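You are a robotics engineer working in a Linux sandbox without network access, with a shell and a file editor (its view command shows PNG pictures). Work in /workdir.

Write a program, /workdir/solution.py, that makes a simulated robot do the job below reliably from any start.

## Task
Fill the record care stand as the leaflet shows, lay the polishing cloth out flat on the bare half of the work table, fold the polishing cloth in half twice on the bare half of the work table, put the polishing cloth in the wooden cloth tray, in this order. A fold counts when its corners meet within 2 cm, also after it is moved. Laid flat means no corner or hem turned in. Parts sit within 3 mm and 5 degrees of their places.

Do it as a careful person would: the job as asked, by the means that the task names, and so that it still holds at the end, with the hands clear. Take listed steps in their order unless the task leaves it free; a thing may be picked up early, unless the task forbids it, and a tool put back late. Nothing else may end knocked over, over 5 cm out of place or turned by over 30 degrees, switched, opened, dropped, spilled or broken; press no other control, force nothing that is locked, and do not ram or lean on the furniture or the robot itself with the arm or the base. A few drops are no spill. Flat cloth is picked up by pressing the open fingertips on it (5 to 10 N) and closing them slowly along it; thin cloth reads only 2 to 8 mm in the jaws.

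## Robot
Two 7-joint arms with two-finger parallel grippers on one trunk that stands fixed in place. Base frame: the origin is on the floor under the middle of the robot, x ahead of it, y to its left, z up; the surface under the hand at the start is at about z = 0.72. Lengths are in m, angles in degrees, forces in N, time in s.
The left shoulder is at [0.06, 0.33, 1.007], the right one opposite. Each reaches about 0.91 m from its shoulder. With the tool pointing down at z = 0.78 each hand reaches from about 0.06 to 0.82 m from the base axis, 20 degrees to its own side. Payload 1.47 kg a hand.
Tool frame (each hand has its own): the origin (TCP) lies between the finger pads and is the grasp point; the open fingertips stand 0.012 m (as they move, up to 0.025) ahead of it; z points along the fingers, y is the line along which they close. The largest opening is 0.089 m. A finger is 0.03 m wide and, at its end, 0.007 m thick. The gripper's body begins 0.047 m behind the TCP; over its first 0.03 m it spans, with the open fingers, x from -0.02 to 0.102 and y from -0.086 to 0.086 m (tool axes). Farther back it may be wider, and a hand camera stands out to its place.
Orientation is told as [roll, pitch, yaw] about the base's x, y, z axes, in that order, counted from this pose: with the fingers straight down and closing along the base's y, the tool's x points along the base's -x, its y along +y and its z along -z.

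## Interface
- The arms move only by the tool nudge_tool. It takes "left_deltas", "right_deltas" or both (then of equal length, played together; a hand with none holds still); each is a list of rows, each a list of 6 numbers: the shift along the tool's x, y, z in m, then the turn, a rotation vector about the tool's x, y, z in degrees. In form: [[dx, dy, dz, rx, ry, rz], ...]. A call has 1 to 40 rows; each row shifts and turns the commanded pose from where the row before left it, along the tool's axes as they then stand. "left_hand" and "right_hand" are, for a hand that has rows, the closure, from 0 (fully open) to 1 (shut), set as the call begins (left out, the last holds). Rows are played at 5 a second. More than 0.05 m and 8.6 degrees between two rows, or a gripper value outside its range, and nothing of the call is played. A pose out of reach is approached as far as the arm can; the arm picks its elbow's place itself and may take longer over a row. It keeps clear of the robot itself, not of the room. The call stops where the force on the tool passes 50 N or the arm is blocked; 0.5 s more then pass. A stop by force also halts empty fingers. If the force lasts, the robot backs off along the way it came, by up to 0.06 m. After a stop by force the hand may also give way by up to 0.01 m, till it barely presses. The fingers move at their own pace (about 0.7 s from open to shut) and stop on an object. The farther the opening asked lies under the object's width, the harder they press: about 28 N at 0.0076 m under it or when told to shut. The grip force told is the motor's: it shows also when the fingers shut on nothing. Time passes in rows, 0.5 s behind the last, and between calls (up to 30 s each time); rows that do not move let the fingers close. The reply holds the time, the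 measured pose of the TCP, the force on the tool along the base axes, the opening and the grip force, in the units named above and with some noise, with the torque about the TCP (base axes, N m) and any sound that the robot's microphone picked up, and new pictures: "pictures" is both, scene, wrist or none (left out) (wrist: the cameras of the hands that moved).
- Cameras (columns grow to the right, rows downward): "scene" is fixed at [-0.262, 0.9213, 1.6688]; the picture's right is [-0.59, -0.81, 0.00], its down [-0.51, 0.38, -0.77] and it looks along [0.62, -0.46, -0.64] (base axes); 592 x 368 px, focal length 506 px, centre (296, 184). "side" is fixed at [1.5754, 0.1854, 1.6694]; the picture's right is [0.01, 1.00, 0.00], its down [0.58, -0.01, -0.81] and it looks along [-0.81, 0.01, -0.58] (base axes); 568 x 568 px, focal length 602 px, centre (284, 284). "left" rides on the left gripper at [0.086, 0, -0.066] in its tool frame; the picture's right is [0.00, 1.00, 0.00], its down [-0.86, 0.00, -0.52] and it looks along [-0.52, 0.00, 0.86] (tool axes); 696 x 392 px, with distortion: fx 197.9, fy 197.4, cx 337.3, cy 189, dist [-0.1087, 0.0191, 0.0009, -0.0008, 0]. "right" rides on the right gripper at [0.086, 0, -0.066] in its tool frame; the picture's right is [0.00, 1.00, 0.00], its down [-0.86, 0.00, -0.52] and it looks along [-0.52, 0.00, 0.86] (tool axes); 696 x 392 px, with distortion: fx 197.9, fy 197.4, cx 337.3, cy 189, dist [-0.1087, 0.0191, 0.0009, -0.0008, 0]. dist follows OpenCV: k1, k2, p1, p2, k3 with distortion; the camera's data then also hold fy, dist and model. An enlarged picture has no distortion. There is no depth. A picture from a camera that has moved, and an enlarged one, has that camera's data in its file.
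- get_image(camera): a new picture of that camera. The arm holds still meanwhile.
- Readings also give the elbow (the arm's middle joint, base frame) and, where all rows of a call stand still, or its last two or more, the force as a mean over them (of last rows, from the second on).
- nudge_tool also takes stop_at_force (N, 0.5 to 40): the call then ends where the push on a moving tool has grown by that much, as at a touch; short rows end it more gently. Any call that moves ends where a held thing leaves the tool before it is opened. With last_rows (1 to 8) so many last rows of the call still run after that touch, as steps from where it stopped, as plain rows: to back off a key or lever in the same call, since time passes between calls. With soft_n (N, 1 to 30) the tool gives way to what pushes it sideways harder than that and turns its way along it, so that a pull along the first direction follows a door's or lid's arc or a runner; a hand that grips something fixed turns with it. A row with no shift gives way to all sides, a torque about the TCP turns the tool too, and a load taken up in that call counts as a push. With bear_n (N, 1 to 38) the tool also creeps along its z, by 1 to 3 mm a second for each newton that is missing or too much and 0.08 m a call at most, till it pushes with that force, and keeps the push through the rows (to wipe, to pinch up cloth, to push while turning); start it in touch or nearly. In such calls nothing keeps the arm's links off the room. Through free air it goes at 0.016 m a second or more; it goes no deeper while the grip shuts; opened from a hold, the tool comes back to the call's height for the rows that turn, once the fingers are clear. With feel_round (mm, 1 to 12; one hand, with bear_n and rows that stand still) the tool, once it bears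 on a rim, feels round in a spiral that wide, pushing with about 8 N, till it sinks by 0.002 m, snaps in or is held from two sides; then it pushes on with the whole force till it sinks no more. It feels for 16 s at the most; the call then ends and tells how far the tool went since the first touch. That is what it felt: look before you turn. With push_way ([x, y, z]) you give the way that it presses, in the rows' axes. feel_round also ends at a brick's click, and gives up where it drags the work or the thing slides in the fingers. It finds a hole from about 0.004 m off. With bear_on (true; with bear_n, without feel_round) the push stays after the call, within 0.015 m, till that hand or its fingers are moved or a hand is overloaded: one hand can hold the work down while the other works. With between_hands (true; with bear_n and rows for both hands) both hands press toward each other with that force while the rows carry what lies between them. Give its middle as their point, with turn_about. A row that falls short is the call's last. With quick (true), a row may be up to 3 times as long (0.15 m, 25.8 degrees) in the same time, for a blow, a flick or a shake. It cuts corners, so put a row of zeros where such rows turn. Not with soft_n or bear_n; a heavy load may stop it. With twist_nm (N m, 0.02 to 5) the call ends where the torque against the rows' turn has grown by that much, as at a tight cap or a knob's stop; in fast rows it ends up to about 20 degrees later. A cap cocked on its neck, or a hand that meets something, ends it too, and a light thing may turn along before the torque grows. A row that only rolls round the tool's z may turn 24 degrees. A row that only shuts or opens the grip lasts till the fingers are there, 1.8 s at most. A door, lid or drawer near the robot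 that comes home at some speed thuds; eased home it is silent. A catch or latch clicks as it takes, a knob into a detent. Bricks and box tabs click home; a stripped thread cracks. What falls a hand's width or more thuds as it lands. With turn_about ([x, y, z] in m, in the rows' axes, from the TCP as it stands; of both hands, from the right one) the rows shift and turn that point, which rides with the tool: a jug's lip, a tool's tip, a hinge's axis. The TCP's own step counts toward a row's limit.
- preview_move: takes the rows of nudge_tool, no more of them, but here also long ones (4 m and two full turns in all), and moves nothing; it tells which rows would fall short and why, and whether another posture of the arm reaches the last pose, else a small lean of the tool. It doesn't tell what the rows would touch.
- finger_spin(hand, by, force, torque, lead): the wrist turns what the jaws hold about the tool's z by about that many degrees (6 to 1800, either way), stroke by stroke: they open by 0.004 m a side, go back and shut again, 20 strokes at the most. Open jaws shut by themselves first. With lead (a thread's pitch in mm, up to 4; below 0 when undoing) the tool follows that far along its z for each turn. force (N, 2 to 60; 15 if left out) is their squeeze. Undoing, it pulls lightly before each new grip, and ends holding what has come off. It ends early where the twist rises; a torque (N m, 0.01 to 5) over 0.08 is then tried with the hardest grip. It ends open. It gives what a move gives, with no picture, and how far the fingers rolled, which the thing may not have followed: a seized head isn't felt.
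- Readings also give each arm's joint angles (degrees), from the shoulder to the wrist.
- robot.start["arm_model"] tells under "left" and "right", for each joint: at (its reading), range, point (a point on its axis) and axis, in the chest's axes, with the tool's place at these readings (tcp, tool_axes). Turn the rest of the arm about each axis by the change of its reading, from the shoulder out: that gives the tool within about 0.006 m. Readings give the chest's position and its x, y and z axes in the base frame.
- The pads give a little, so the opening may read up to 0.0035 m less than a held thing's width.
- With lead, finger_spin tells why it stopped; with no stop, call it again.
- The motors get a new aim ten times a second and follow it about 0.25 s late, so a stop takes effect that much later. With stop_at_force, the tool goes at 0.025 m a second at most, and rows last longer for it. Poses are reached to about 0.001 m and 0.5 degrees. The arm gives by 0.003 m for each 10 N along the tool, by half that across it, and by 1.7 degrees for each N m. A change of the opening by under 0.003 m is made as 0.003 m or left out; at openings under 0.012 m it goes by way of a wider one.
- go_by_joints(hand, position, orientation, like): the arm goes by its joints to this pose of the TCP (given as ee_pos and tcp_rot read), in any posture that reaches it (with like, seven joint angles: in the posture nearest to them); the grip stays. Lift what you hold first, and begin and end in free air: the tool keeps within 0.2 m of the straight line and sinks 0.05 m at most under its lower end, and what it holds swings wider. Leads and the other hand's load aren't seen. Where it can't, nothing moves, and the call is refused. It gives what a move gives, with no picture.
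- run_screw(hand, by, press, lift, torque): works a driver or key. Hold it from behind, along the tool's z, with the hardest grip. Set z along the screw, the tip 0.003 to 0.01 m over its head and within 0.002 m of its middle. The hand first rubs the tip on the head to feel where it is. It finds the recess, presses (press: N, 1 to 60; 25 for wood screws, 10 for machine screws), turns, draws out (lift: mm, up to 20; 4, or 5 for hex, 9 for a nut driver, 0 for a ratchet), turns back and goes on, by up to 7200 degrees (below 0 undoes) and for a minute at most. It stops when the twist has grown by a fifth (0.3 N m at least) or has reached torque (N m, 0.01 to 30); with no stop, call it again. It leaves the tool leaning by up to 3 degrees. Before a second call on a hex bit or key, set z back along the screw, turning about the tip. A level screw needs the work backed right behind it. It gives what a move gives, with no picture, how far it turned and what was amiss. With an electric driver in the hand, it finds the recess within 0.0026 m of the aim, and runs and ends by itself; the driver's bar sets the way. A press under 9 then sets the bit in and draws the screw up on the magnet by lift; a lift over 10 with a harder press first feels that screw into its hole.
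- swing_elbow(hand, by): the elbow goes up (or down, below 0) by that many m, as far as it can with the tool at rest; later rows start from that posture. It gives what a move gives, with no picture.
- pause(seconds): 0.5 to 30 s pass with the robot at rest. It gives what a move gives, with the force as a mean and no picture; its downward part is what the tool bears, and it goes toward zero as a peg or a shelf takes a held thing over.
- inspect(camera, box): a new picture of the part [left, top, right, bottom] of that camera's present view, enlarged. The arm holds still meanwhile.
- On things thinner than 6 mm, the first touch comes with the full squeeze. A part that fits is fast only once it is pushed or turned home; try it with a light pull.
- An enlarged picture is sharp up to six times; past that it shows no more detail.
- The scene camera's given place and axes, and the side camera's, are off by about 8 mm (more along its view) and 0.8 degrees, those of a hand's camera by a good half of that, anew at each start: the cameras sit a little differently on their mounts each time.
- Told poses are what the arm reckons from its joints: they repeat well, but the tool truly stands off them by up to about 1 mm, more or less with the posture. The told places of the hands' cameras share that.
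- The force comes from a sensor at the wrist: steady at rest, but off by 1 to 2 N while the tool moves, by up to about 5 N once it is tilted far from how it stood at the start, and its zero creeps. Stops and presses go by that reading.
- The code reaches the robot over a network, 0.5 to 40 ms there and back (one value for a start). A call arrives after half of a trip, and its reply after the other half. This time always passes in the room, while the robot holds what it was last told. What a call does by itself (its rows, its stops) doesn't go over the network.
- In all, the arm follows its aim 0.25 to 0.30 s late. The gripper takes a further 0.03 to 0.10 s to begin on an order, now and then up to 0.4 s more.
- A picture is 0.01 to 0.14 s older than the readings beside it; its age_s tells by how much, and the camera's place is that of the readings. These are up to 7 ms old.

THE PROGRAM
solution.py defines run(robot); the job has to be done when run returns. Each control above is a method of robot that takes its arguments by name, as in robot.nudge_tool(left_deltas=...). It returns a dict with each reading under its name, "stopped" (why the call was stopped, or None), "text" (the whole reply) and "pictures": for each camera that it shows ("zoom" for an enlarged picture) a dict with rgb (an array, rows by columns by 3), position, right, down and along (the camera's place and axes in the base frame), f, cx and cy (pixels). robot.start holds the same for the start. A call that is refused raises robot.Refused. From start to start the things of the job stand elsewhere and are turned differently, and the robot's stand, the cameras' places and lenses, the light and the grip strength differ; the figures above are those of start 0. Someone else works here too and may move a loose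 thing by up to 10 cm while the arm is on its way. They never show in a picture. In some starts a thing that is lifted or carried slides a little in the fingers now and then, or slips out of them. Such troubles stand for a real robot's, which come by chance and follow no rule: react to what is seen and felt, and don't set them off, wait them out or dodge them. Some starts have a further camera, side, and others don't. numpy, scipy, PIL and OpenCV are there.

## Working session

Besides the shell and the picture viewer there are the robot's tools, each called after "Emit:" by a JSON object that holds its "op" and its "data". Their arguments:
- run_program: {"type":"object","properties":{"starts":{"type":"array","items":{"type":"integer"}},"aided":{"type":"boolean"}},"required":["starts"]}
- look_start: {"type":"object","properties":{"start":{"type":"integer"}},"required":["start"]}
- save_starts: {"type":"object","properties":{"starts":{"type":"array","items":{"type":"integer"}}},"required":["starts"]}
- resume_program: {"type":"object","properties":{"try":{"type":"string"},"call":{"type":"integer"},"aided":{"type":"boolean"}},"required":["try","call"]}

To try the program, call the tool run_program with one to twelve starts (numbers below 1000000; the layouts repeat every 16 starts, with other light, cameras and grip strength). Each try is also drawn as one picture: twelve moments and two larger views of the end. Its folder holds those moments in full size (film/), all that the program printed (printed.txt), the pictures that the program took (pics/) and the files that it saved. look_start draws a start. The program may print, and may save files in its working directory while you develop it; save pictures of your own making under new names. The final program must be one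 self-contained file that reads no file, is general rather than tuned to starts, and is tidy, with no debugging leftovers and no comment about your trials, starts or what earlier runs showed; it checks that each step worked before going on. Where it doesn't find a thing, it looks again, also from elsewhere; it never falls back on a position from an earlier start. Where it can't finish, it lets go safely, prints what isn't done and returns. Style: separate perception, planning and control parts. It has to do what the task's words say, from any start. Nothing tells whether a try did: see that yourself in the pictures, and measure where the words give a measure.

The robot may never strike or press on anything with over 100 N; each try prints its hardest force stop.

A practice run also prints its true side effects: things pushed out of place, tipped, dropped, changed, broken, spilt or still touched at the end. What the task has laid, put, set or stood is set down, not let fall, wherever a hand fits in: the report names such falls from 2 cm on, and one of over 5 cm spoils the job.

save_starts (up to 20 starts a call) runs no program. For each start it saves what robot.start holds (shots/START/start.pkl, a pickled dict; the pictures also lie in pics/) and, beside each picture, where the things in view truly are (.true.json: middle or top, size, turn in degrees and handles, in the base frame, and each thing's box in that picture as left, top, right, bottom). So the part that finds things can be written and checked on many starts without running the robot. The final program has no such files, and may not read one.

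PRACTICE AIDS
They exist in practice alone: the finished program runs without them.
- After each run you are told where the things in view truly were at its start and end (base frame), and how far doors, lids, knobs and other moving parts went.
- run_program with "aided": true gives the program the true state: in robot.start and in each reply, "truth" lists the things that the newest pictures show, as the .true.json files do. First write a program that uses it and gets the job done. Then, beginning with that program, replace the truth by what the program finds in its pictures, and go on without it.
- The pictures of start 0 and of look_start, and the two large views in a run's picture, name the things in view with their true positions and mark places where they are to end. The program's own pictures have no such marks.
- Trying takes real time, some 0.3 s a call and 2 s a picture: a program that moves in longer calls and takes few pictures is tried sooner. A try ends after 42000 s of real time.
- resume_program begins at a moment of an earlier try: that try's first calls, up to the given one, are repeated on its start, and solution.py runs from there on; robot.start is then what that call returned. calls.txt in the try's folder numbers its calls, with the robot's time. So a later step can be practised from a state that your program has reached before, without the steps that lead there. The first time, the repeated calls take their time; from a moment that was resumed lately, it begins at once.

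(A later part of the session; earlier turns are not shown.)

```bash
cd /workdir; cat src/h_stand.py; ls runs | tail -15
```

```text
# ======================================================================================
# The job, step 1: filling the stand
# ======================================================================================

PARKED = ([0.40, 0.33, 1.05], 45)
RESTING = {"left": Pose([0.34, 0.58, 1.05], tool_axes(0, 0, 80)), "right": Pose([0.36, -0.36, 1.05], tool_axes(0, 0, -50))}
FIRST_LOOKS = (([0.34, 0.36, 1.13], 30), ([0.36, 0.55, 1.13], 15), ([0.36, 0.15, 1.13], 60), ([0.48, 0.40, 1.16], 90))
BOARD_LOOKS = (([-0.17, -0.13, 0.35], 30), ([-0.19, 0.14, 0.35], 20), ([0.0, 0.08, 0.34], 150), ([-0.03, -0.16, 0.33], 95))
IN_HAND_SPREAD = np.array([0.003, 0.003, 0.003, 0.05, 0.05, 0.02])


@dataclass
class Load:
    """A part in the hand: its grasp, where it came from and its pose in the tool's frame. as_seen is that
    pose as a picture alone told it when the part was taken, and merit the evidence for it."""
    part: Part
    grasp: Grasp
    origin: Pose
    in_hand: Pose
    as_seen: Pose
    merit: float

    def tool_for(self, place):
        """The pose of the tool that has the part at a place."""
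        return place.carrying(self.in_hand.inverse())


class StandWork:
    """Finds the board, the stand and the parts, and puts the parts in their places with the left hand."""

    side = "left"

    def __init__(self, rig):
        self.rig = rig
        self.board = self.stand = self.load = None
        self.loose = {}
        self.seated = set()

    # ---- what is where ----

    def other_parts(self, but=None):
        places = {**self.loose, **{part: self.seat(part) for part in self.seated}}
        return [body for part, body in places.items() if part is not but]

    def things(self, but=None):
        return [self.stand, *self.other_parts(but)]

    def obstacles(self, but=None):
        return [Body(LEAFLET, self.stand.at, self.stand.axes), *self.things(but)]

    def seat(self, part):
        return Body(part.shape, self.stand.world([*part.seat, STAND_FLOOR]), self.stand.axes)

    def note(self, part, body):
        """Notes that a part was seen as body, or that its place isn't known (None)."""
        self.loose.pop(part, None)
        self.seated.discard(part)
        if body is None:
            return
        seat = self.seat(part)
        if apart(body.at, seat.at) < 0.003 and (part.is_round or abs(wrapped(body.yaw - seat.yaw, 180)) < 4):
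            self.seated.add(part)
        else:
            self.loose[part] = body

    def floor_under(self, point):
        """The height of what is under a point: the stand's plate, the board or the table."""
        for body, level in ((self.stand, BOARD_Z + STAND_FLOOR), (self.board, BOARD_Z)):
            if body.distance(at_height(point, body.at[2] + 0.003)[None])[0] < 0:
                return level
        return TABLE_Z

    # ---- looking ----

    def look_at_board(self, offset, turn, half=0.16):
        """A view of the board from a camera place given in the board's frame."""
        middle, eye = at_height(self.board.at, BOARD_Z), self.board.world(offset)
        self.travel(look_pose(self.side, eye, middle, yaw_for(self.side, eye, turn)), WIDEST_GAP)
        return self.rig.look(self.side, np.vstack([around(middle, half), around(self.board.world([0.085, 0.03, 0.11]), 0.06)]))

    def find_stand(self):
        """Finds the board, the stand and the parts, and with them how the hand's camera sits."""
        camera, enough = self.rig.cameras[self.side], 0.6 - 0.035 * len(self.seated)
        mount = camera.mount
        self.stand, self.loose, self.seated = None, {}, set()
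        for eye, turn in FIRST_LOOKS:
            eye = np.array(eye)
            self.travel(look_pose(self.side, eye, np.array([0.6, eye[1], BOARD_Z]), yaw_for(self.side, eye, turn)), WIDEST_GAP)
            self.board = find_board(self.rig.look(self.side))
            if self.board is None:
                continue
            view = self.rig.look(self.side, around(at_height(self.board.at, BOARD_Z), 0.16))
            balance_colours(view, self.board)
            if sight_stand(view, self.board, 0.75 * enough) is None:
                continue
            views = [self.look_at_board(*look) for look in BOARD_LOOKS]
            found = settle_stand(views, self.board, enough)
            if found:
                self.board, self.stand = found
                self.search(PARTS, views)
                return
            camera.mount = mount
        raise Unfinished("the record care stand wasn't found")

    def follow_stand(self, views):
        """Brings the stand's place up to date, with a new search if the views don't show it near the old one."""
        stand = locate(views, [self.stand], 0.004, self.other_parts(), 0.4)
        if stand is None:
            self.find_stand()
        else:
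            self.stand = stand
        return stand is not None

    def search(self, parts, views):
        """Searches the views for some parts: in their places first, and then all round the board."""
        for part in parts:
            self.note(part, locate(views, [self.seat(part)], 0.002, self.things(part), 0.45))
        for part in parts:
            turns = [0] if part.is_round else range(-90, 90, 6)
            for level in (BOARD_Z, BOARD_Z + STAND_FLOOR, TABLE_Z):
                if part not in self.seated and part not in self.loose:
                    guesses = [Body(part.shape, at_height(self.board.at, level), about_up(self.stand.yaw + turn)) for turn in turns]
                    self.note(part, locate(views, guesses, 0.26, self.things(), 0.5, possible=lambda body: self.floor_under(body.at) == level))

    def find_part(self, part):
        """Looks for a part from one side after another."""
        views = []
        for look in (*BOARD_LOOKS[::-1], ([-0.22, 0.0, 0.42], 25)):
            views.append(self.look_at_board(*look, half=0.22))
            if len(views) >= 2 and self.follow_stand(views[-2:]):
                self.search([part], views[-2:])
            if part in self.seated or part in self.loose:
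                return
        raise Setback(f"the {part.name} isn't to be seen")

    def close_view(self, body):
        return self.rig.look(self.side, np.vstack([body.skin(0.02), body.skin(0.02) * 1.25 - body.middle * 0.25, around(body.at, 0.04)]))

    def recheck(self, part, body, reach):
        """Notes the part where a close look shows it near body, or else forgets it. Returns what was seen."""
        seen = locate([self.close_view(body)], [body], reach, self.things(part), 0.38)
        self.note(part, seen)
        return seen

    def seen_in_hand(self, view, body, others):
        """The held body's pose in the tool's frame as the view alone tells it, and the evidence for that."""
        body = fit(body, view, others, IN_HAND_SPREAD, (0.005, 0.004, 0.003, 0.002, 0.0015, 0.001, 0.001))
        return self.rig.pose(self.side).relative(body), evidence(view, body, others)

    # ---- moving ----

    def travel(self, goal, gap=None):
        """Goes to goal over all that stands about; a load is carried low and slowly."""
        skin = hand_shape(max(self.rig.gap(self.side), gap or 0)).skin(0.015)
        obstacles = [TABLE]
        if self.stand is not None:
            obstacles += [self.board, *self.things(self.load and self.load.part)]
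        if self.load:
            skin = np.vstack([skin, self.load.in_hand.world(self.load.part.shape.skin(0.008))])
        path = route(self.side, self.rig.pose(self.side), goal, skin, obstacles, 0.010 if self.load else 0.025)
        stopped = self.rig.move({self.side: path}, 0.12 if self.load else 0.2, None if gap is None else {self.side: gap})
        if stopped:
            raise Setback(stopped)

    def rise(self, height):
        self.rig.move({self.side: [self.rig.pose(self.side).shifted(UP * height)]}, 0.08)

    def is_holding(self):
        return self.load is not None and self.rig.gap(self.side) > 0.006 + max(self.load.grasp.width - 0.012, 0)

    # ---- handling a part ----

    def pick(self, part):
        """Takes a part, having made sure from close by that it is still there."""
        for _ in range(3):
            body = self.loose[part]
            grasp = plan_grasp(self.side, part, body, self.seat(part), self.obstacles(part))
            if grasp is None:
                raise Setback(f"there is no room to take the {part.name}")
            rise = part.shape.height - grasp.pose.at[2] + 0.045
            self.travel(body.carrying(grasp.pose).shifted(UP * rise), grasp.opening)
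            seen = self.recheck(part, body, 0.016)
            if seen is None:
                raise Setback(f"the {part.name} isn't where it was")
            if part in self.seated:
                raise Setback(f"the {part.name} sits in its place already")
            if apart(seen.at, body.at) < 0.005:
                break
        else:
            raise Setback(f"the {part.name} doesn't stay where it is seen")
        origin = Pose(seen.at, body.axes if part.is_round else seen.axes)
        goal = origin.carrying(grasp.pose)
        if self.rig.move({self.side: [goal.shifted(UP * (rise - 0.012)), goal]}, 0.05, stop_at_force=4):
            raise Setback(f"the fingers met something on the way to the {part.name}")
        self.rig.hold([self.side], 4, grasp.width - 0.012)
        if not -0.005 < self.rig.gap(self.side) - grasp.width < 0.003:
            raise Setback(f"the {part.name} isn't between the fingers")
        view, others = self.close_view(seen), self.things(part)
        held = seen.put(origin)
        held = fit(held, view, others, LEVEL_SPREAD * [1, 1, 1, 1, 1, not part.is_round])
        in_hand = self.rig.pose(self.side).relative(held)
        self.load = Load(part, grasp, origin, in_hand, *self.seen_in_hand(view, held, others))
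        self.note(part, None)

    def note_slide(self, view):
        """Brings the load's pose in the hand up to date if the view clearly shows that it has slid."""
        load, others = self.load, self.things()
        expected = self.seat(load.part).put(self.rig.pose(self.side).carrying(load.as_seen))
        unmoved = evidence(view, expected, others)
        seen, merit = self.seen_in_hand(view, expected, others)
        if unmoved < 0.6 * load.merit and merit > max(0.75 * load.merit, unmoved + 0.2):
            load.in_hand = seen.carrying(load.as_seen.relative(load.in_hand))
            load.as_seen = seen

    def aim(self):
        """Looks at the held part and at its place. Returns the tool's pose that has the part seated."""
        part = self.load.part
        held = self.seat(part).put(self.rig.pose(self.side).carrying(self.load.in_hand))
        view = self.rig.look(self.side, np.vstack([held.skin(0.02), around(self.seat(part).at, 0.06)]))
        if not self.is_holding():
            raise Setback(f"the {part.name} has slipped out")
        self.note_slide(view)
        others = [held, *self.other_parts()]
        stand = fit(self.stand, view, others, searches=(0.003, 0.002, 0.0015, 0.001))
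        if evidence(view, stand, others) < 0.17:
            raise Setback("the stand isn't where it was")
        self.stand = stand
        return self.load.tool_for(self.seat(part))

    def insert(self, goal):
        """Lowers the load into its place, feeling for it if it lands on the rim. Returns whether it is home."""
        def is_home():
            return self.rig.pose(self.side).at[2] < goal.at[2] + 0.0025

        above = goal.shifted(UP * (self.load.part.depth + 0.004))
        self.rig.move({self.side: [above]}, 0.04, rest=1)
        self.rig.settle(self.side, above)
        self.rig.move({self.side: [goal.shifted(UP * -0.003)]}, 0.012, rest=0, stop_at_force=3)
        if not is_home() and self.is_holding():
            down = [float(way) for way in -UP @ self.rig.pose(self.side).axes]
            self.rig.hold([self.side], 4, bear_n=6, feel_round=3, push_way=down)
        return is_home()

    def let_go(self):
        load, self.load = self.load, None
        self.rig.hold([self.side], 3, max(load.grasp.release, self.rig.gap(self.side) + 0.006))
        self.rise(load.part.shape.height - load.grasp.pose.at[2] + 0.045)

    def put_in(self, part):
        self.pick(part)
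        for _ in range(3):
            self.travel(self.load.tool_for(self.seat(part)).shifted(UP * (part.depth + 0.014)))
            if self.insert(self.aim()):
                self.let_go()
                self.recheck(part, self.seat(part), 0.002)
                return
        raise Setback(f"the {part.name} doesn't go into its place")

    def back_off(self):
        """After a setback: sets down what is held where it came from, and lifts the hand clear."""
        if self.is_holding():
            goal = self.load.tool_for(self.load.origin)
            try:
                self.travel(goal.shifted(UP * 0.02))
            except Setback:
                pass
        if self.is_holding():
            self.rig.move({self.side: [self.rig.pose(self.side).shifted(UP * -0.06)]}, 0.025, rest=0, stop_at_force=3)
            self.let_go()
        elif self.rig.pose(self.side).at[2] < 0.9:
            self.rig.hold([self.side], 2, min(self.rig.gap(self.side) + 0.006, WIDEST_GAP))
            self.rise(0.06)
        self.load = None

    def fill(self):
        """Puts the parts in, in the leaflet's order, and checks at the end that they all sit."""
        self.rig.move({"right": [RESTING["right"]]})
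        self.rig.take_posture(self.side, *PARKED)
        self.find_stand()
        for _ in range(3):
            for part in PARTS:
                self.see_to(part)
            views = [self.look_at_board(*look) for look in BOARD_LOOKS[::3]]
            if self.follow_stand(views):
                self.search(PARTS, views)
            if len(self.seated) == len(PARTS):
                return
        raise Unfinished("not all parts stay in their places in the stand")

    def see_to(self, part):
        trouble = f"the {part.name} doesn't sit in its place"
        for _ in range(7):
            try:
                if part not in self.seated and part not in self.loose:
                    self.find_part(part)
                if part in self.seated:
                    return
                self.put_in(part)
            except Setback as setback:
                trouble = str(setback)
                self.back_off()
                self.note(part, None)
        raise Unfinished(trouble)
101_start3
101_start30
102_start3
103_start200
103_start201
103_start202
103_start203
103_start204
103_start205
103_start206
103_start207
103_start208
103_start209
103_start210
103_start211
```

```bash
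cd /workdir; ls runs/103_start203 runs/103_start205; cat runs/103_start205/printed.txt; ls runs/103_start205/pics | wc -l; tail -60 runs/103_start205/calls.txt | cut -c1-220
```

```text
runs/103_start203:
calls.txt
film
film.png
pics
printed.txt
solution.py

runs/103_start205:
calls.txt
film
film.png
pics
printed.txt
solution.py
Not done: filling the record care stand, laying the polishing cloth flat, folding it twice, putting it in its tray. Stopped because not all parts stay in their places in the stand.
122
102 207.2 s nudge_tool
103 207.3 s inspect
104 208.9 s nudge_tool
105 212.1 s nudge_tool
106 213.4 s nudge_tool
107 215.3 s nudge_tool
108 215.4 s inspect
109 219.2 s nudge_tool
110 219.2 s inspect
111 220.5 s nudge_tool
112 222.7 s nudge_tool
113 224.8 s nudge_tool
114 224.9 s inspect
115 228.9 s nudge_tool
116 228.9 s inspect
117 240.2 s nudge_tool
118 240.2 s inspect
119 241.5 s nudge_tool
120 243.7 s nudge_tool
121 246.6 s nudge_tool
122 246.6 s inspect
123 250.6 s nudge_tool
124 250.6 s inspect
125 256.7 s nudge_tool
126 256.7 s inspect
127 259.9 s nudge_tool
128 259.9 s inspect
129 269.4 s nudge_tool
130 269.4 s inspect
131 271.7 s nudge_tool
132 273.2 s nudge_tool
133 273.2 s inspect
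134 275.1 s nudge_tool
135 275.1 s inspect
136 276.8 s nudge_tool
137 278.5 s nudge_tool
138 293.0 s nudge_tool
139 294.4 s nudge_tool
140 296.1 s nudge_tool
141 296.1 s inspect
142 303.5 s nudge_tool
143 303.5 s inspect
144 305.8 s nudge_tool
145 307.6 s nudge_tool
146 307.6 s inspect
147 309.4 s nudge_tool
148 309.5 s inspect
149 311.1 s nudge_tool
150 312.1 s nudge_tool
151 313.1 s nudge_tool
152 314.0 s nudge_tool
153 315.6 s nudge_tool
154 326.2 s nudge_tool
155 327.5 s nudge_tool
156 329.3 s nudge_tool
157 329.3 s inspect
158 332.2 s nudge_tool
159 332.2 s inspect
160 335.4 s nudge_tool
161 335.4 s inspect
```

```bash
cd /workdir; cat runs/103_start205/calls.txt | cut -c1-120 | paste - - - ; ls runs/103_start205/pics | grep png | paste - - - - - -
```

```text
1 3.4 s nudge_tool	2 9.2 s go_by_joints	3 11.1 s nudge_tool
4 11.2 s inspect	5 11.3 s inspect	6 14.4 s nudge_tool
7 14.4 s inspect	8 17.4 s nudge_tool	9 17.4 s inspect
10 21.8 s nudge_tool	11 21.8 s inspect	12 25.8 s nudge_tool
13 25.8 s inspect	14 56.6 s nudge_tool	15 56.6 s inspect
16 61.1 s nudge_tool	17 62.9 s nudge_tool	18 62.9 s inspect
19 66.0 s nudge_tool	20 66.0 s inspect	21 67.7 s nudge_tool
22 70.8 s nudge_tool	23 72.1 s nudge_tool	24 74.7 s nudge_tool
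25 74.7 s inspect	26 77.5 s nudge_tool	27 77.5 s inspect
28 81.5 s nudge_tool	29 81.6 s inspect	30 87.6 s nudge_tool
31 87.6 s inspect	32 93.9 s nudge_tool	33 93.9 s inspect
34 97.6 s nudge_tool	35 99.1 s nudge_tool	36 99.1 s inspect
37 103.8 s nudge_tool	38 103.8 s inspect	39 105.5 s nudge_tool
40 108.5 s nudge_tool	41 109.9 s nudge_tool	42 112.0 s nudge_tool
43 112.0 s inspect	44 115.0 s nudge_tool	45 115.0 s inspect
46 117.7 s nudge_tool	47 119.5 s nudge_tool	48 119.5 s inspect
49 122.8 s nudge_tool	50 122.8 s inspect	51 124.5 s nudge_tool
52 125.4 s nudge_tool	53 128.4 s nudge_tool	54 129.8 s nudge_tool
55 131.7 s nudge_tool	56 131.7 s inspect	57 135.6 s nudge_tool
58 135.6 s inspect	59 138.1 s nudge_tool	60 140.0 s nudge_tool
61 140.1 s inspect	62 143.3 s nudge_tool	63 143.3 s inspect
64 145.0 s nudge_tool	65 148.0 s nudge_tool	66 149.3 s nudge_tool
67 151.1 s nudge_tool	68 151.1 s inspect	69 156.3 s nudge_tool
70 156.3 s inspect	71 158.9 s nudge_tool	72 160.5 s nudge_tool
73 160.5 s inspect	74 163.6 s nudge_tool	75 163.6 s inspect
76 165.3 s nudge_tool	77 168.0 s nudge_tool	78 169.3 s nudge_tool
79 171.1 s nudge_tool	80 171.1 s inspect	81 177.5 s nudge_tool
82 177.5 s inspect	83 179.9 s nudge_tool	84 181.4 s nudge_tool
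85 181.4 s inspect	86 183.9 s nudge_tool	87 183.9 s inspect
88 185.6 s nudge_tool	89 187.8 s nudge_tool	90 189.1 s nudge_tool
91 190.9 s nudge_tool	92 190.9 s inspect	93 193.8 s nudge_tool
94 193.8 s inspect	95 197.0 s nudge_tool	96 197.0 s inspect
97 200.9 s nudge_tool	98 200.9 s inspect	99 203.6 s nudge_tool
100 205.4 s nudge_tool	101 205.4 s inspect	102 207.2 s nudge_tool
103 207.3 s inspect	104 208.9 s nudge_tool	105 212.1 s nudge_tool
106 213.4 s nudge_tool	107 215.3 s nudge_tool	108 215.4 s inspect
109 219.2 s nudge_tool	110 219.2 s inspect	111 220.5 s nudge_tool
112 222.7 s nudge_tool	113 224.8 s nudge_tool	114 224.9 s inspect
115 228.9 s nudge_tool	116 228.9 s inspect	117 240.2 s nudge_tool
118 240.2 s inspect	119 241.5 s nudge_tool	120 243.7 s nudge_tool
121 246.6 s nudge_tool	122 246.6 s inspect	123 250.6 s nudge_tool
124 250.6 s inspect	125 256.7 s nudge_tool	126 256.7 s inspect
127 259.9 s nudge_tool	128 259.9 s inspect	129 269.4 s nudge_tool
130 269.4 s inspect	131 271.7 s nudge_tool	132 273.2 s nudge_tool
133 273.2 s inspect	134 275.1 s nudge_tool	135 275.1 s inspect
136 276.8 s nudge_tool	137 278.5 s nudge_tool	138 293.0 s nudge_tool
139 294.4 s nudge_tool	140 296.1 s nudge_tool	141 296.1 s inspect
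142 303.5 s nudge_tool	143 303.5 s inspect	144 305.8 s nudge_tool
145 307.6 s nudge_tool	146 307.6 s inspect	147 309.4 s nudge_tool
148 309.5 s inspect	149 311.1 s nudge_tool	150 312.1 s nudge_tool
151 313.1 s nudge_tool	152 314.0 s nudge_tool	153 315.6 s nudge_tool
154 326.2 s nudge_tool	155 327.5 s nudge_tool	156 329.3 s nudge_tool
157 329.3 s inspect	158 332.2 s nudge_tool	159 332.2 s inspect
160 335.4 s nudge_tool	161 335.4 s inspect	
000_left.png	000_right.png	000_scene.png	000_side.png	005_zoom.png	006_zoom.png
009_zoom.png	011_zoom.png	014_zoom.png	016_zoom.png	019_zoom.png	023_zoom.png
025_zoom.png	031_zoom.png	034_zoom.png	036_zoom.png	039_zoom.png	042_zoom.png
046_zoom.png	048_zoom.png	055_zoom.png	057_zoom.png	061_zoom.png	063_zoom.png
070_zoom.png	073_zoom.png	076_zoom.png	079_zoom.png	085_zoom.png	087_zoom.png
091_zoom.png	093_zoom.png	099_zoom.png	101_zoom.png	105_zoom.png	107_zoom.png
113_zoom.png	115_zoom.png	117_zoom.png	119_zoom.png	123_zoom.png	125_zoom.png
131_zoom.png	133_zoom.png	137_zoom.png	140_zoom.png	142_zoom.png	147_zoom.png
149_zoom.png	152_zoom.png	154_zoom.png	156_zoom.png	160_zoom.png	162_zoom.png
169_zoom.png	171_zoom.png	174_zoom.png	177_zoom.png	187_zoom.png	189_zoom.png
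191_zoom.png					
```

View /workdir/runs/103_start205/film.png

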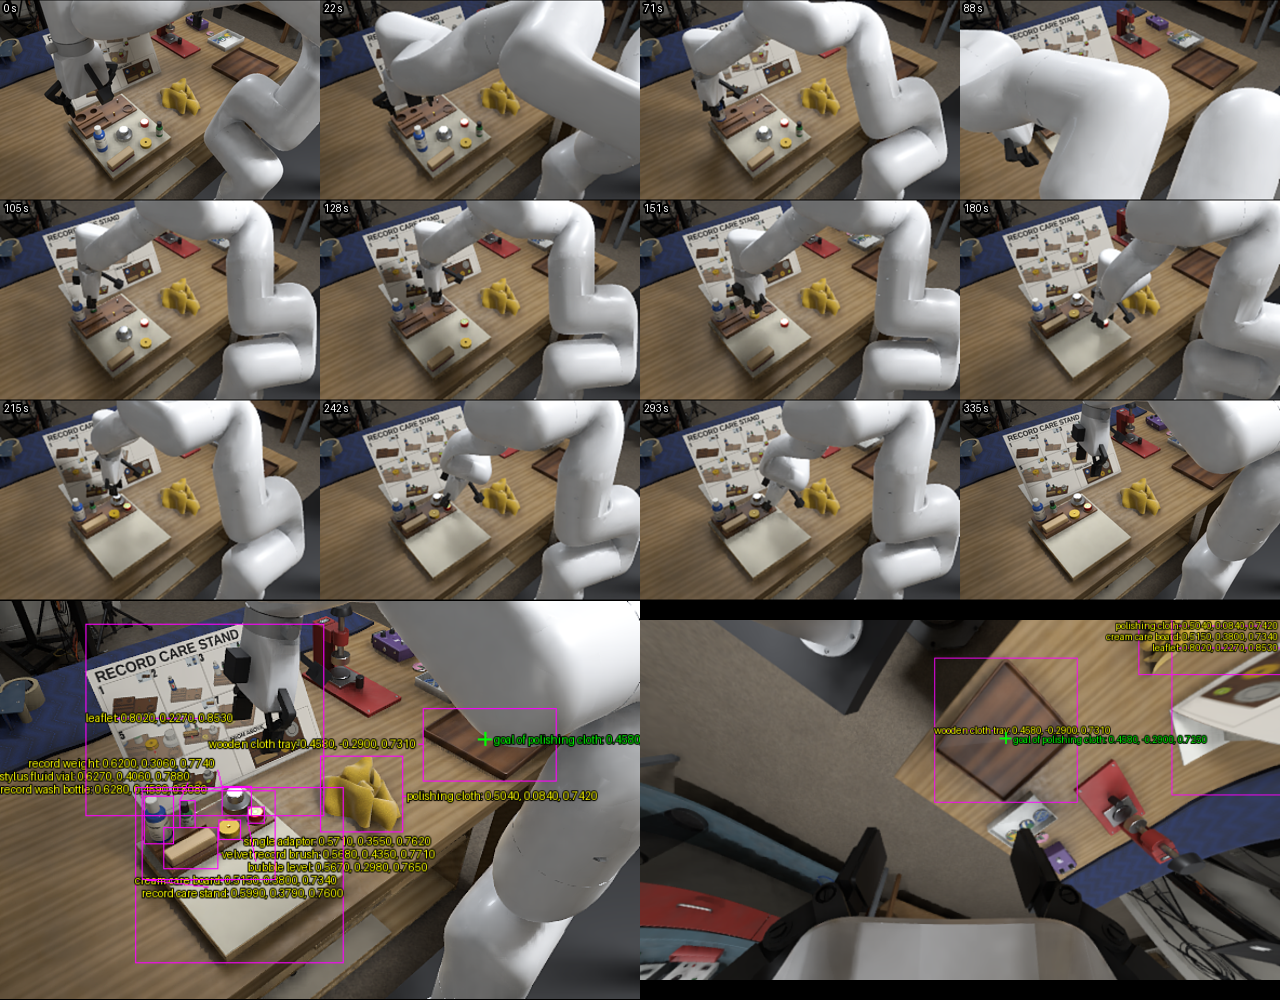

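```bash
cd /workdir; cat src/c_edges.py; cat lib.py
```

```text
# ======================================================================================
# Perception: cameras and the fit of known shapes to the edges in pictures
# ======================================================================================

class Camera:
    """What has been learnt of a camera: how far it sits off its told place and axes (a shift and a rotation
    vector in its own axes), and the gains that take out its colour cast."""

    def __init__(self):
        self.mount = np.zeros(6)
        self.gains = np.ones(3, np.float32)


class View:
    """An undistorted picture with the camera that took it. screens are bodies that block its sight."""

    def __init__(self, picture, camera, screens=()):
        self.rgb = np.asarray(picture["rgb"], np.float32)
        self.tones = cv2.GaussianBlur(np.log(self.rgb + 25.0), (0, 0), 0.8)
        self.focal = float(picture["f"])
        self.centre = np.array([picture["cx"], picture["cy"]], float) - 0.5
        self.told_eye = np.array(picture["position"], float)
        self.told_axes = np.c_[picture["right"], picture["down"], picture["along"]].astype(float)
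        self.camera = camera
        self.screens = list(screens)
        self.masks = {}

    def pose(self, mount=None):
        mount = self.camera.mount if mount is None else mount
        return self.told_eye + self.told_axes @ mount[:3], self.told_axes @ turned(mount[3:])

    @property
    def eye(self):
        return self.pose()[0]

    def project(self, points, mount=None):
        eye, axes = self.pose(mount)
        seen = (np.asarray(points) - eye) @ axes
        return self.centre + self.focal * seen[..., :2] / np.maximum(seen[..., 2:], 1e-3)

    def shows(self, points, others=(), border=4):
        """Whether each point is in the picture and not behind the fingers or one of the other bodies."""
        pixels = self.project(points)
        visible = ((pixels > border) & (pixels < np.array(self.rgb.shape[1::-1]) - 1 - border)).all(axis=1)
        for screen in self.screens:
            visible &= ~screen.hides(points, self.eye, 0.001)
        for body in others:
            visible &= ~body.hides(points, self.eye, -0.0007)
        return visible

    def ratios(self):
        """Green over red and blue over red at each pixel."""
        colours = cv2.GaussianBlur(self.rgb, (0, 0), 1.0) * self.camera.gains + 1.0
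        return colours[..., 1] / colours[..., 0], colours[..., 2] / colours[..., 0]

    def mask(self, colour):
        if colour not in self.masks:
            inside = [(ratio > low) & (ratio < high) for ratio, (low, high) in zip(self.ratios(), COLOURS[colour])]
            self.masks[colour] = (inside[0] & inside[1]).astype(np.float32)
        return self.masks[colour]

    def edge_tensor(self, blur):
        """The products of the colour slopes across and down the picture, averaged over blur pixels."""
        across, down = (cv2.Sobel(self.tones, cv2.CV_32F, *order, scale=1 / 8) for order in ((1, 0), (0, 1)))
        tensor = np.dstack([(a * b).sum(axis=2) for a, b in ((across, across), (across, down), (down, down))])
        tensor /= (tensor[..., :1] + tensor[..., 2:] + 0.04 ** 2)
        return cv2.GaussianBlur(tensor, (0, 0), blur) * max(1.0, blur / 1.2)


def sample(image, pixels):
    """The image's values at an array of pixel places (rows, columns, 2); zero outside it."""
    pixels = np.asarray(pixels, np.float32)
    return cv2.remap(image, pixels[..., 0], pixels[..., 1], cv2.INTER_LINEAR)


def visible_edges(view, body, others):
    """The body's edge points (in its own frame) that the view shows, and the edges' directions in the picture."""
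    points, ways = body.shape.edges(body.local(view.eye))
    visible = view.shows(body.world(points), [body, *others])
    points, ways = points[visible], ways[visible]
    return points, unit(view.project(body.world(points + 1e-4 * ways)) - view.project(body.world(points)))


class EdgeMatches:
    """The visible edge points of a body in a view, each with the picture edge found next to it."""

    def __init__(self, view, body, others, search):
        self.view = view
        self.points, along = visible_edges(view, body, others)
        self.normals = np.c_[-along[:, 1], along[:, 0]]
        pixels = view.project(body.world(self.points))
        self.found, self.weights = pixels, np.zeros(len(pixels))
        if len(pixels) == 0:
            return
        scale = view.focal / np.linalg.norm(body.world(self.points) - view.eye, axis=1)
        reach = np.maximum(search * scale, 2.0)
        steps = np.arange(-np.ceil(reach.max()) - 1, np.ceil(reach.max()) + 1.1, 0.5)
        across = pixels[:, None] + steps[None, :, None] * self.normals[:, None]
        profile = sum(sample(view.tones, across + side * along[:, None]) for side in (-1.5, 0, 1.5)) / 3
        slope = np.linalg.norm(profile[:, 2:] - profile[:, :-2], axis=2)
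        inner, steps = slope[:, 1:-1], steps[2:-2]
        peak = (inner >= slope[:, :-2]) & (inner > slope[:, 2:]) & (np.abs(steps) <= reach[:, None])
        merit = peak * np.sqrt(np.minimum(inner, 0.25)) * np.exp(-0.5 * (steps / reach[:, None]) ** 2)
        best, rows = merit.argmax(axis=1), np.arange(len(pixels))
        before, top, after = (slope[rows, best + k] for k in range(3))
        offset = steps[best] + 0.25 * (before - after) / np.minimum(before - 2 * top + after, -1e-9)
        self.weights = (merit[rows, best] > 0) * np.clip((top - 0.015) / 0.06, 0, 1)
        self.found = pixels + np.where(self.weights > 0, offset, 0)[:, None] * self.normals

    def misses(self, body, mount=None):
        """How many pixels each edge point lies off its picture edge."""
        return ((self.view.project(body.world(self.points), mount) - self.found) * self.normals).sum(axis=1)


def solve(residuals, spread, scale):
    """Robust least squares. spread is how far each unknown is expected to move (zero holds it),
    and residuals(change) gives misses and their weights; misses far beyond scale count for little."""
    free = np.flatnonzero(spread)
    change = np.zeros(len(spread))
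    base, weights = residuals(change)
    nudges = 1e-3 * np.diag(spread)[free]
    jacobian = np.array([(residuals(nudge)[0] - base) / 1e-3 for nudge in nudges]).T
    steps = np.zeros(len(free))
    for soften in (8, 4, 2, 1, 1, 1):
        trust = weights / (1 + ((base + jacobian @ steps) / (soften * scale)) ** 2)
        steps = -np.linalg.solve(jacobian.T @ (trust[:, None] * jacobian) + 4 * np.eye(len(free)), jacobian.T @ (trust * base))
    change[free] = steps * spread[free]
    return change


LEVEL_SPREAD = np.array([0.005, 0.005, 0, 0, 0, 0.05])
FREE_SPREAD = np.array([0.005, 0.005, 0.005, 0.02, 0.02, 0.05])
MOUNT_SPREAD = np.array([0.004, 0.004, 0.004, 0.006, 0.006, 0.006])


def fit(body, view, others=(), spread=LEVEL_SPREAD, searches=(0.003, 0.003, 0.002, 0.0012, 0.001)):
    """The body, moved so that its edges meet those in the view."""
    for search in searches:
        match = EdgeMatches(view, body, others, search)
        if match.weights.sum() < 6:
            break
        body = body.moved(solve(lambda change: (match.misses(body.moved(change)), match.weights), spread, 0.7))
    return body


def calibrate(sightings, bodies):
    """Finds the mount of a camera along with the level places of some bodies, and returns the bodies.
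    Each sighting is a view and the bodies as they fit that view alone."""
    camera = sightings[0][0].camera
    matches = [(k, EdgeMatches(view, body, [*seen[:k], *seen[k + 1:]], 0.001))
               for view, seen in sightings for k, body in enumerate(seen)]
    weights = np.r_[np.concatenate([match.weights for _, match in matches]), np.ones(6)]

    def shifted(change):
        return [body.moved(step) for body, step in zip(bodies, change[6:].reshape(-1, 6))]

    def residuals(change):
        mount, moved = camera.mount + change[:6], shifted(change)
        return np.concatenate([*(match.misses(moved[k], mount) for k, match in matches), 0.5 * mount / MOUNT_SPREAD]), weights

    for scale in (8, 3, 1, 0.7, 0.7):
        change = solve(residuals, np.r_[MOUNT_SPREAD, np.tile(LEVEL_SPREAD, len(bodies))], scale)
        camera.mount, bodies = camera.mount + change[:6], shifted(change)
    return bodies


def evidence(view, body, others=()):
    """From 0 to 1, how well the view bears out the body: the share of its edges that are there, lessened
    where its colour isn't. Zero where too little of it is in sight."""
    match = EdgeMatches(view, body, others, 0.001)
    if len(match.points) < 30:
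        return 0.0
    near = max(1.0, 0.0006 * view.focal / np.linalg.norm(body.at - view.eye))
    edges = float(np.mean(match.weights * (np.abs(match.misses(body)) < near)))
    return edges * float(colour_agreement(view, body, np.zeros((1, 1, 3)), lambda spots: view.shows(spots, [body, *others]))[0])


def colour_agreement(view, body, shifts, in_sight):
    """From 0 to 1 for each shift of the body, how well the view has its colours at the spots that are in sight."""
    agreement = np.ones(len(shifts))
    for rank, (colour, spots) in enumerate(body.shape.spots.items()):
        spots = body.world(spots)
        spots = spots[in_sight(spots)]
        share = sample(view.mask(colour), view.project(spots + shifts)).mean(axis=1) if len(spots) > 3 else 0.25
        agreement *= np.clip(share / 0.55, 0.8 if rank else 0.0, 1.0)
    return agreement


def likely_places(view, guesses, reach, step, count):
    """The best few of the bodies that come from shifting the guesses by up to reach over a level grid."""
    offsets = np.arange(-reach, reach + step / 2, step)
    grid = np.stack(np.meshgrid(offsets, offsets, [0.0], indexing="ij"), axis=-1).reshape(-1, 1, 3)
    shape = guesses[0].shape
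    tensor = view.edge_tensor(max(0.8, 0.45 * step * view.focal / np.linalg.norm(guesses[0].at - view.eye)))
    scores = np.zeros((len(guesses), len(grid)))
    for guess, score in zip(guesses, scores):
        points, ways = shape.edges(guess.local(view.eye))
        unhidden = np.flatnonzero(~guess.hides(guess.world(points), view.eye, -0.0007))
        unhidden = unhidden[::1 + len(unhidden) // 120]
        points, ways = guess.world(points[unhidden]), ways[unhidden] @ guess.axes.T
        tinted = colour_agreement(view, guess, grid, lambda spots: ~guess.hides(spots, view.eye, -0.0007))
        worth = np.flatnonzero(tinted > 0.3)
        if len(worth):
            pixels = view.project(points + grid[worth])
            u, v = np.moveaxis(unit(view.project(points + 1e-4 * ways + grid[worth]) - pixels), -1, 0)
            xx, xy, yy = np.moveaxis(sample(tensor, pixels), -1, 0)
            crossing = (v * v - u * u) * (xx - yy) - 4 * u * v * xy
            score[worth] = np.clip(crossing, -0.2, 0.7).mean(axis=1) * tinted[worth]
    places = []
    for _ in range(count):
        k, cell = np.unravel_index(scores.argmax(), scores.shape)
        if scores[k, cell] <= 0.02:
            break
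        places.append(Body(shape, guesses[k].at + grid[cell, 0], guesses[k].axes))
        scores[:, np.linalg.norm(grid[:, 0] - grid[cell, 0], axis=1) < 2.1 * step] = 0
    return places


def joint_evidence(views, body, others=()):
    """The evidence of the views, each counted by how much it has in sight; one view of several counts for less."""
    weights = [np.clip((len(visible_edges(view, body, others)[0]) - 28) / 20, 0, 1) for view in views]
    total = sum(weight * evidence(view, body, others) for weight, view in zip(weights, views) if weight)
    return total / max(sum(weights), 1.3 if len(views) > 1 else 0.1)


def locate(views, guesses, reach, others=(), enough=0.5, spread=LEVEL_SPREAD, possible=None):
    """The body that the views bear out best near any of the guesses, or None. possible tells where it can be."""
    step, count = (0.002, 3) if reach <= 0.03 else (0.004, 6)
    best = None
    for view in views:
        for place in likely_places(view, guesses, reach, step, count):
            body = fit(place, view, others, spread)
            merit = joint_evidence(views, body, others) if possible is None or possible(body) else 0.0
            if merit >= enough:
                best, enough = body, merit
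        if best is not None and enough > 0.65:
            break
    return best


class Plan:
    """A level grid of square cells about the origin of a frame: rows go along its x and columns along its y."""

    def __init__(self, frame, half, step):
        self.frame, self.step = frame, step
        offsets = np.arange(-half, half + step / 2, step)
        self.cells = np.stack(np.meshgrid(offsets, offsets, [0.0], indexing="ij"), axis=-1)[:, :, 0]
        self.places = frame.world(self.cells)

    def of(self, view, image):
        """The image as it lies on the grid."""
        return sample(image, view.project(self.places))

    def known(self, view):
        """Which cells the view shows."""
        stride = max(1, round(0.008 / self.step))
        coarse = self.places[::stride, ::stride]
        shown = ndimage.binary_erosion(view.shows(coarse.reshape(-1, 3)).reshape(coarse.shape[:2]), border_value=1)
        return np.kron(shown, np.ones((stride, stride), bool))[:len(self.places), :len(self.places)]


def find_pattern(view, tones, plan, pattern):
    """Where on the plan the tones best match a pattern (bright where pattern(x, y) holds), as a pose, or None."""
    image, known = plan.of(view, tones), plan.known(view)
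    if not known.any():
        return None
    image = np.where(known, image, np.median(image[known])).astype(np.float32)
    patch = Plan(Pose(np.zeros(3)), 0.19, plan.step).cells
    candidates = []
    for yaw in range(-44, 45, 4):
        x, y, _ = np.moveaxis(patch @ about_up(yaw), -1, 0)
        match = cv2.matchTemplate(image, pattern(np.abs(x), np.abs(y), x).astype(np.float32), cv2.TM_CCOEFF_NORMED)
        row, column = np.unravel_index(match.argmax(), match.shape)
        middle = plan.places[row + len(patch) // 2, column + len(patch) // 2]
        candidates.append((match.max(), Pose(at_height(middle, TABLE_Z), plan.frame.axes @ about_up(yaw))))
    merit, pose = max(candidates, key=lambda candidate: candidate[0])
    return pose if merit > 0.4 else None


def find_board(view):
    """The care board, as a bright oblong with a dark one across one end, or None."""
    def pattern(deep, wide, x):
        return (deep < 0.15) & (wide < 0.12) & ~((np.abs(x - 0.085) < 0.055) & (wide < 0.108))

    pose = find_pattern(view, view.tones[..., 2], Plan(Pose((0.7, 0.4, BOARD_Z)), 0.5, 0.005), pattern)
    return pose and Body(BOARD, pose.at, pose.axes)


def sight_stand(view, board, enough):
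    """The board and the stand on it as they fit this view alone, whatever the camera's mount, or None."""
    def guesses(turns, rises):
        return [Body(STAND, board.world([0.085, 0, BOARD.height + rise]), about_up(board.yaw + turn)) for turn in turns for rise in rises]

    stand = (locate([view], guesses(range(-4, 5, 2), (-0.012, -0.006, 0, 0.006, 0.012)), 0.03, (), enough, FREE_SPREAD)
             or locate([view], guesses(range(-30, 31, 3), (-0.008, 0, 0.008)), 0.13, (), enough, FREE_SPREAD))
    if stand is None:
        return None
    board = board.moved(np.r_[UP * (stand.at[2] - BOARD_Z), 0, 0, 0])
    return [fit(board, view, [stand], FREE_SPREAD, (0.008, 0.005, 0.003, 0.002, 0.001)), stand]


def settle_stand(views, board, enough):
    """The board and the stand as several views of one camera show them, or None. Also finds that camera's mount."""
    sightings = [(view, seen) for view in views for seen in [sight_stand(view, board, enough)] if seen]
    if len(sightings) < 2:
        return None
    first = sightings[0][1][1]
    bodies = calibrate(sightings, [board, Body(STAND, at_height(first.at, BOARD_Z), about_up(first.yaw))])
    for _ in range(2):
        sightings = [(view, [fit(body, view, [other], FREE_SPREAD) for body, other in zip(bodies, bodies[::-1])]) for view in views]
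        sightings = [(view, seen) for view, seen in sightings if evidence(view, seen[1]) > enough]
        if len(sightings) < 3:
            return None
        bodies = calibrate(sightings, bodies)
    return bodies


def balance_colours(view, board):
    """Sets the camera's gains from the bare part of the board's top."""
    spots = board.world([[x, y, BOARD.height] for x in np.arange(-0.14, 0.02, 0.01) for y in np.arange(-0.11, 0.111, 0.01)])
    spots = spots[view.shows(spots)]
    if len(spots) < 50:
        return
    colours = sample(view.rgb, view.project(spots)[None])[0] + 1.0
    pale = colours[:, 2] / colours[:, 0] > np.percentile(colours[:, 2] / colours[:, 0], 35)
    unclipped = pale & (colours.max(axis=1) < 250)
    colours = colours[unclipped if unclipped.sum() > 15 else pale]
    view.camera.gains = (CREAM / np.median(colours / colours[:, :1], axis=0)).astype(np.float32)
import glob,pickle,json,time,sys,os
for _f in sorted(glob.glob('/workdir/src/*.py')): exec(compile(open(_f).read(),_f,'exec'))
np.set_printoptions(precision=2,suppress=True,linewidth=170)
def draw(view,bs,k=1.0):
    im=cv2.resize(view.rgb[...,::-1].astype(np.uint8),None,fx=k,fy=k,interpolation=cv2.INTER_CUBIC)
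    for b in bs:
        m=EdgeMatches(view,b,[o for o in bs if o is not b],0.001)
        for u,w in zip(view.project(b.world(m.points)),m.weights): cv2.circle(im,tuple(int(x) for x in np.round((u+.5)*k-.5)),1 if k>1 else 0,(0,255,0) if w>.3 else (255,0,255),-1)
    return im
def undist(p):
    if 'dist' not in p: return p
    K=np.array([[p['f'],0,p['cx']-.5],[0,p['fy'],p['cy']-.5],[0,0,1]]); K2=K.copy(); K2[0,0]=K2[1,1]=p['f']*.88
    q=dict(p); q['rgb']=cv2.undistort(p['rgb'],K,np.array(p['dist']),None,K2); q['f']=K2[0,0]; return q
def loadview(f):
    z,name,mount,gains,hands,T=pickle.load(open(f,'rb')); c=Camera(); c.mount=mount; c.gains=gains
    scr=[Body(hand_shape(g,s!=name),a,R) for s,(a,R,g) in hands.items()]
    v=View(z,c,scr); v.hands=hands; return v,T
def truebody(shape,t): return Body(shape,[*t['centre'][:2],t['foot_top_z'][0]],about_up(t['yaw']+90))
def sheet(ims,cols,out='v/a.png'):
    h=max(i.shape[0] for i in ims);w=max(i.shape[1] for i in ims); M=np.zeros((h*((len(ims)+cols-1)//cols),w*cols,3),np.uint8)
    for k,i in enumerate(ims): M[k//cols*h:k//cols*h+i.shape[0],k%cols*w:k%cols*w+i.shape[1]]=i
    cv2.imwrite(out,M)
def planview(f,c,half=0.19,step=0.0006,z=0.722,k=1.0,mount=None,corners=True):
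    v,T=loadview(f)
    if mount is not None: v.camera.mount=np.array(mount)
    im,pl=plan_image(v,v.rgb,c,half,step,z); im=im[::-1,::-1,::-1].copy()
    if k!=1: m=cv2.GaussianBlur(im,(0,0),40); im=m+(cv2.GaussianBlur(im,(0,0),1.5)-m)*k
    im=np.clip(im,0,255).astype(np.uint8)
    if corners and 'polishing cloth' in T:
        for i,p in enumerate(T['polishing cloth']['own_corners']):
            u=(int((c[1]+half-p[1])/step),int((c[0]+half-p[0])/step)); cv2.circle(im,u,3,(0,0,255),1); cv2.putText(im,str(i),(u[0]+4,u[1]-4),0,.4,(255,0,0),1)
    return im
def drawplan(view,o,extra=(),k=1.0):
    im=o.plan.of(view,view.rgb)[...,::-1].astype(np.uint8).copy()
    U=lambda p:tuple(int(round(x)) for x in ((np.asarray(p)-o.middle-o.plan.cells[0,0])/o.plan.step)[1::-1])
    for p in o.points[::3]: cv2.circle(im,U(p),0,(255,0,255),-1)
    for p,d,a in o.spikes(): cv2.line(im,U(p),U(p+.02*d),(255,0,0),1)
    for poly in extra: cv2.polylines(im,[np.array([U(p) for p in poly])],True,(0,0,255),1)
    im=im[::-1,::-1]; return im[120:-130,110:-110].copy()
```

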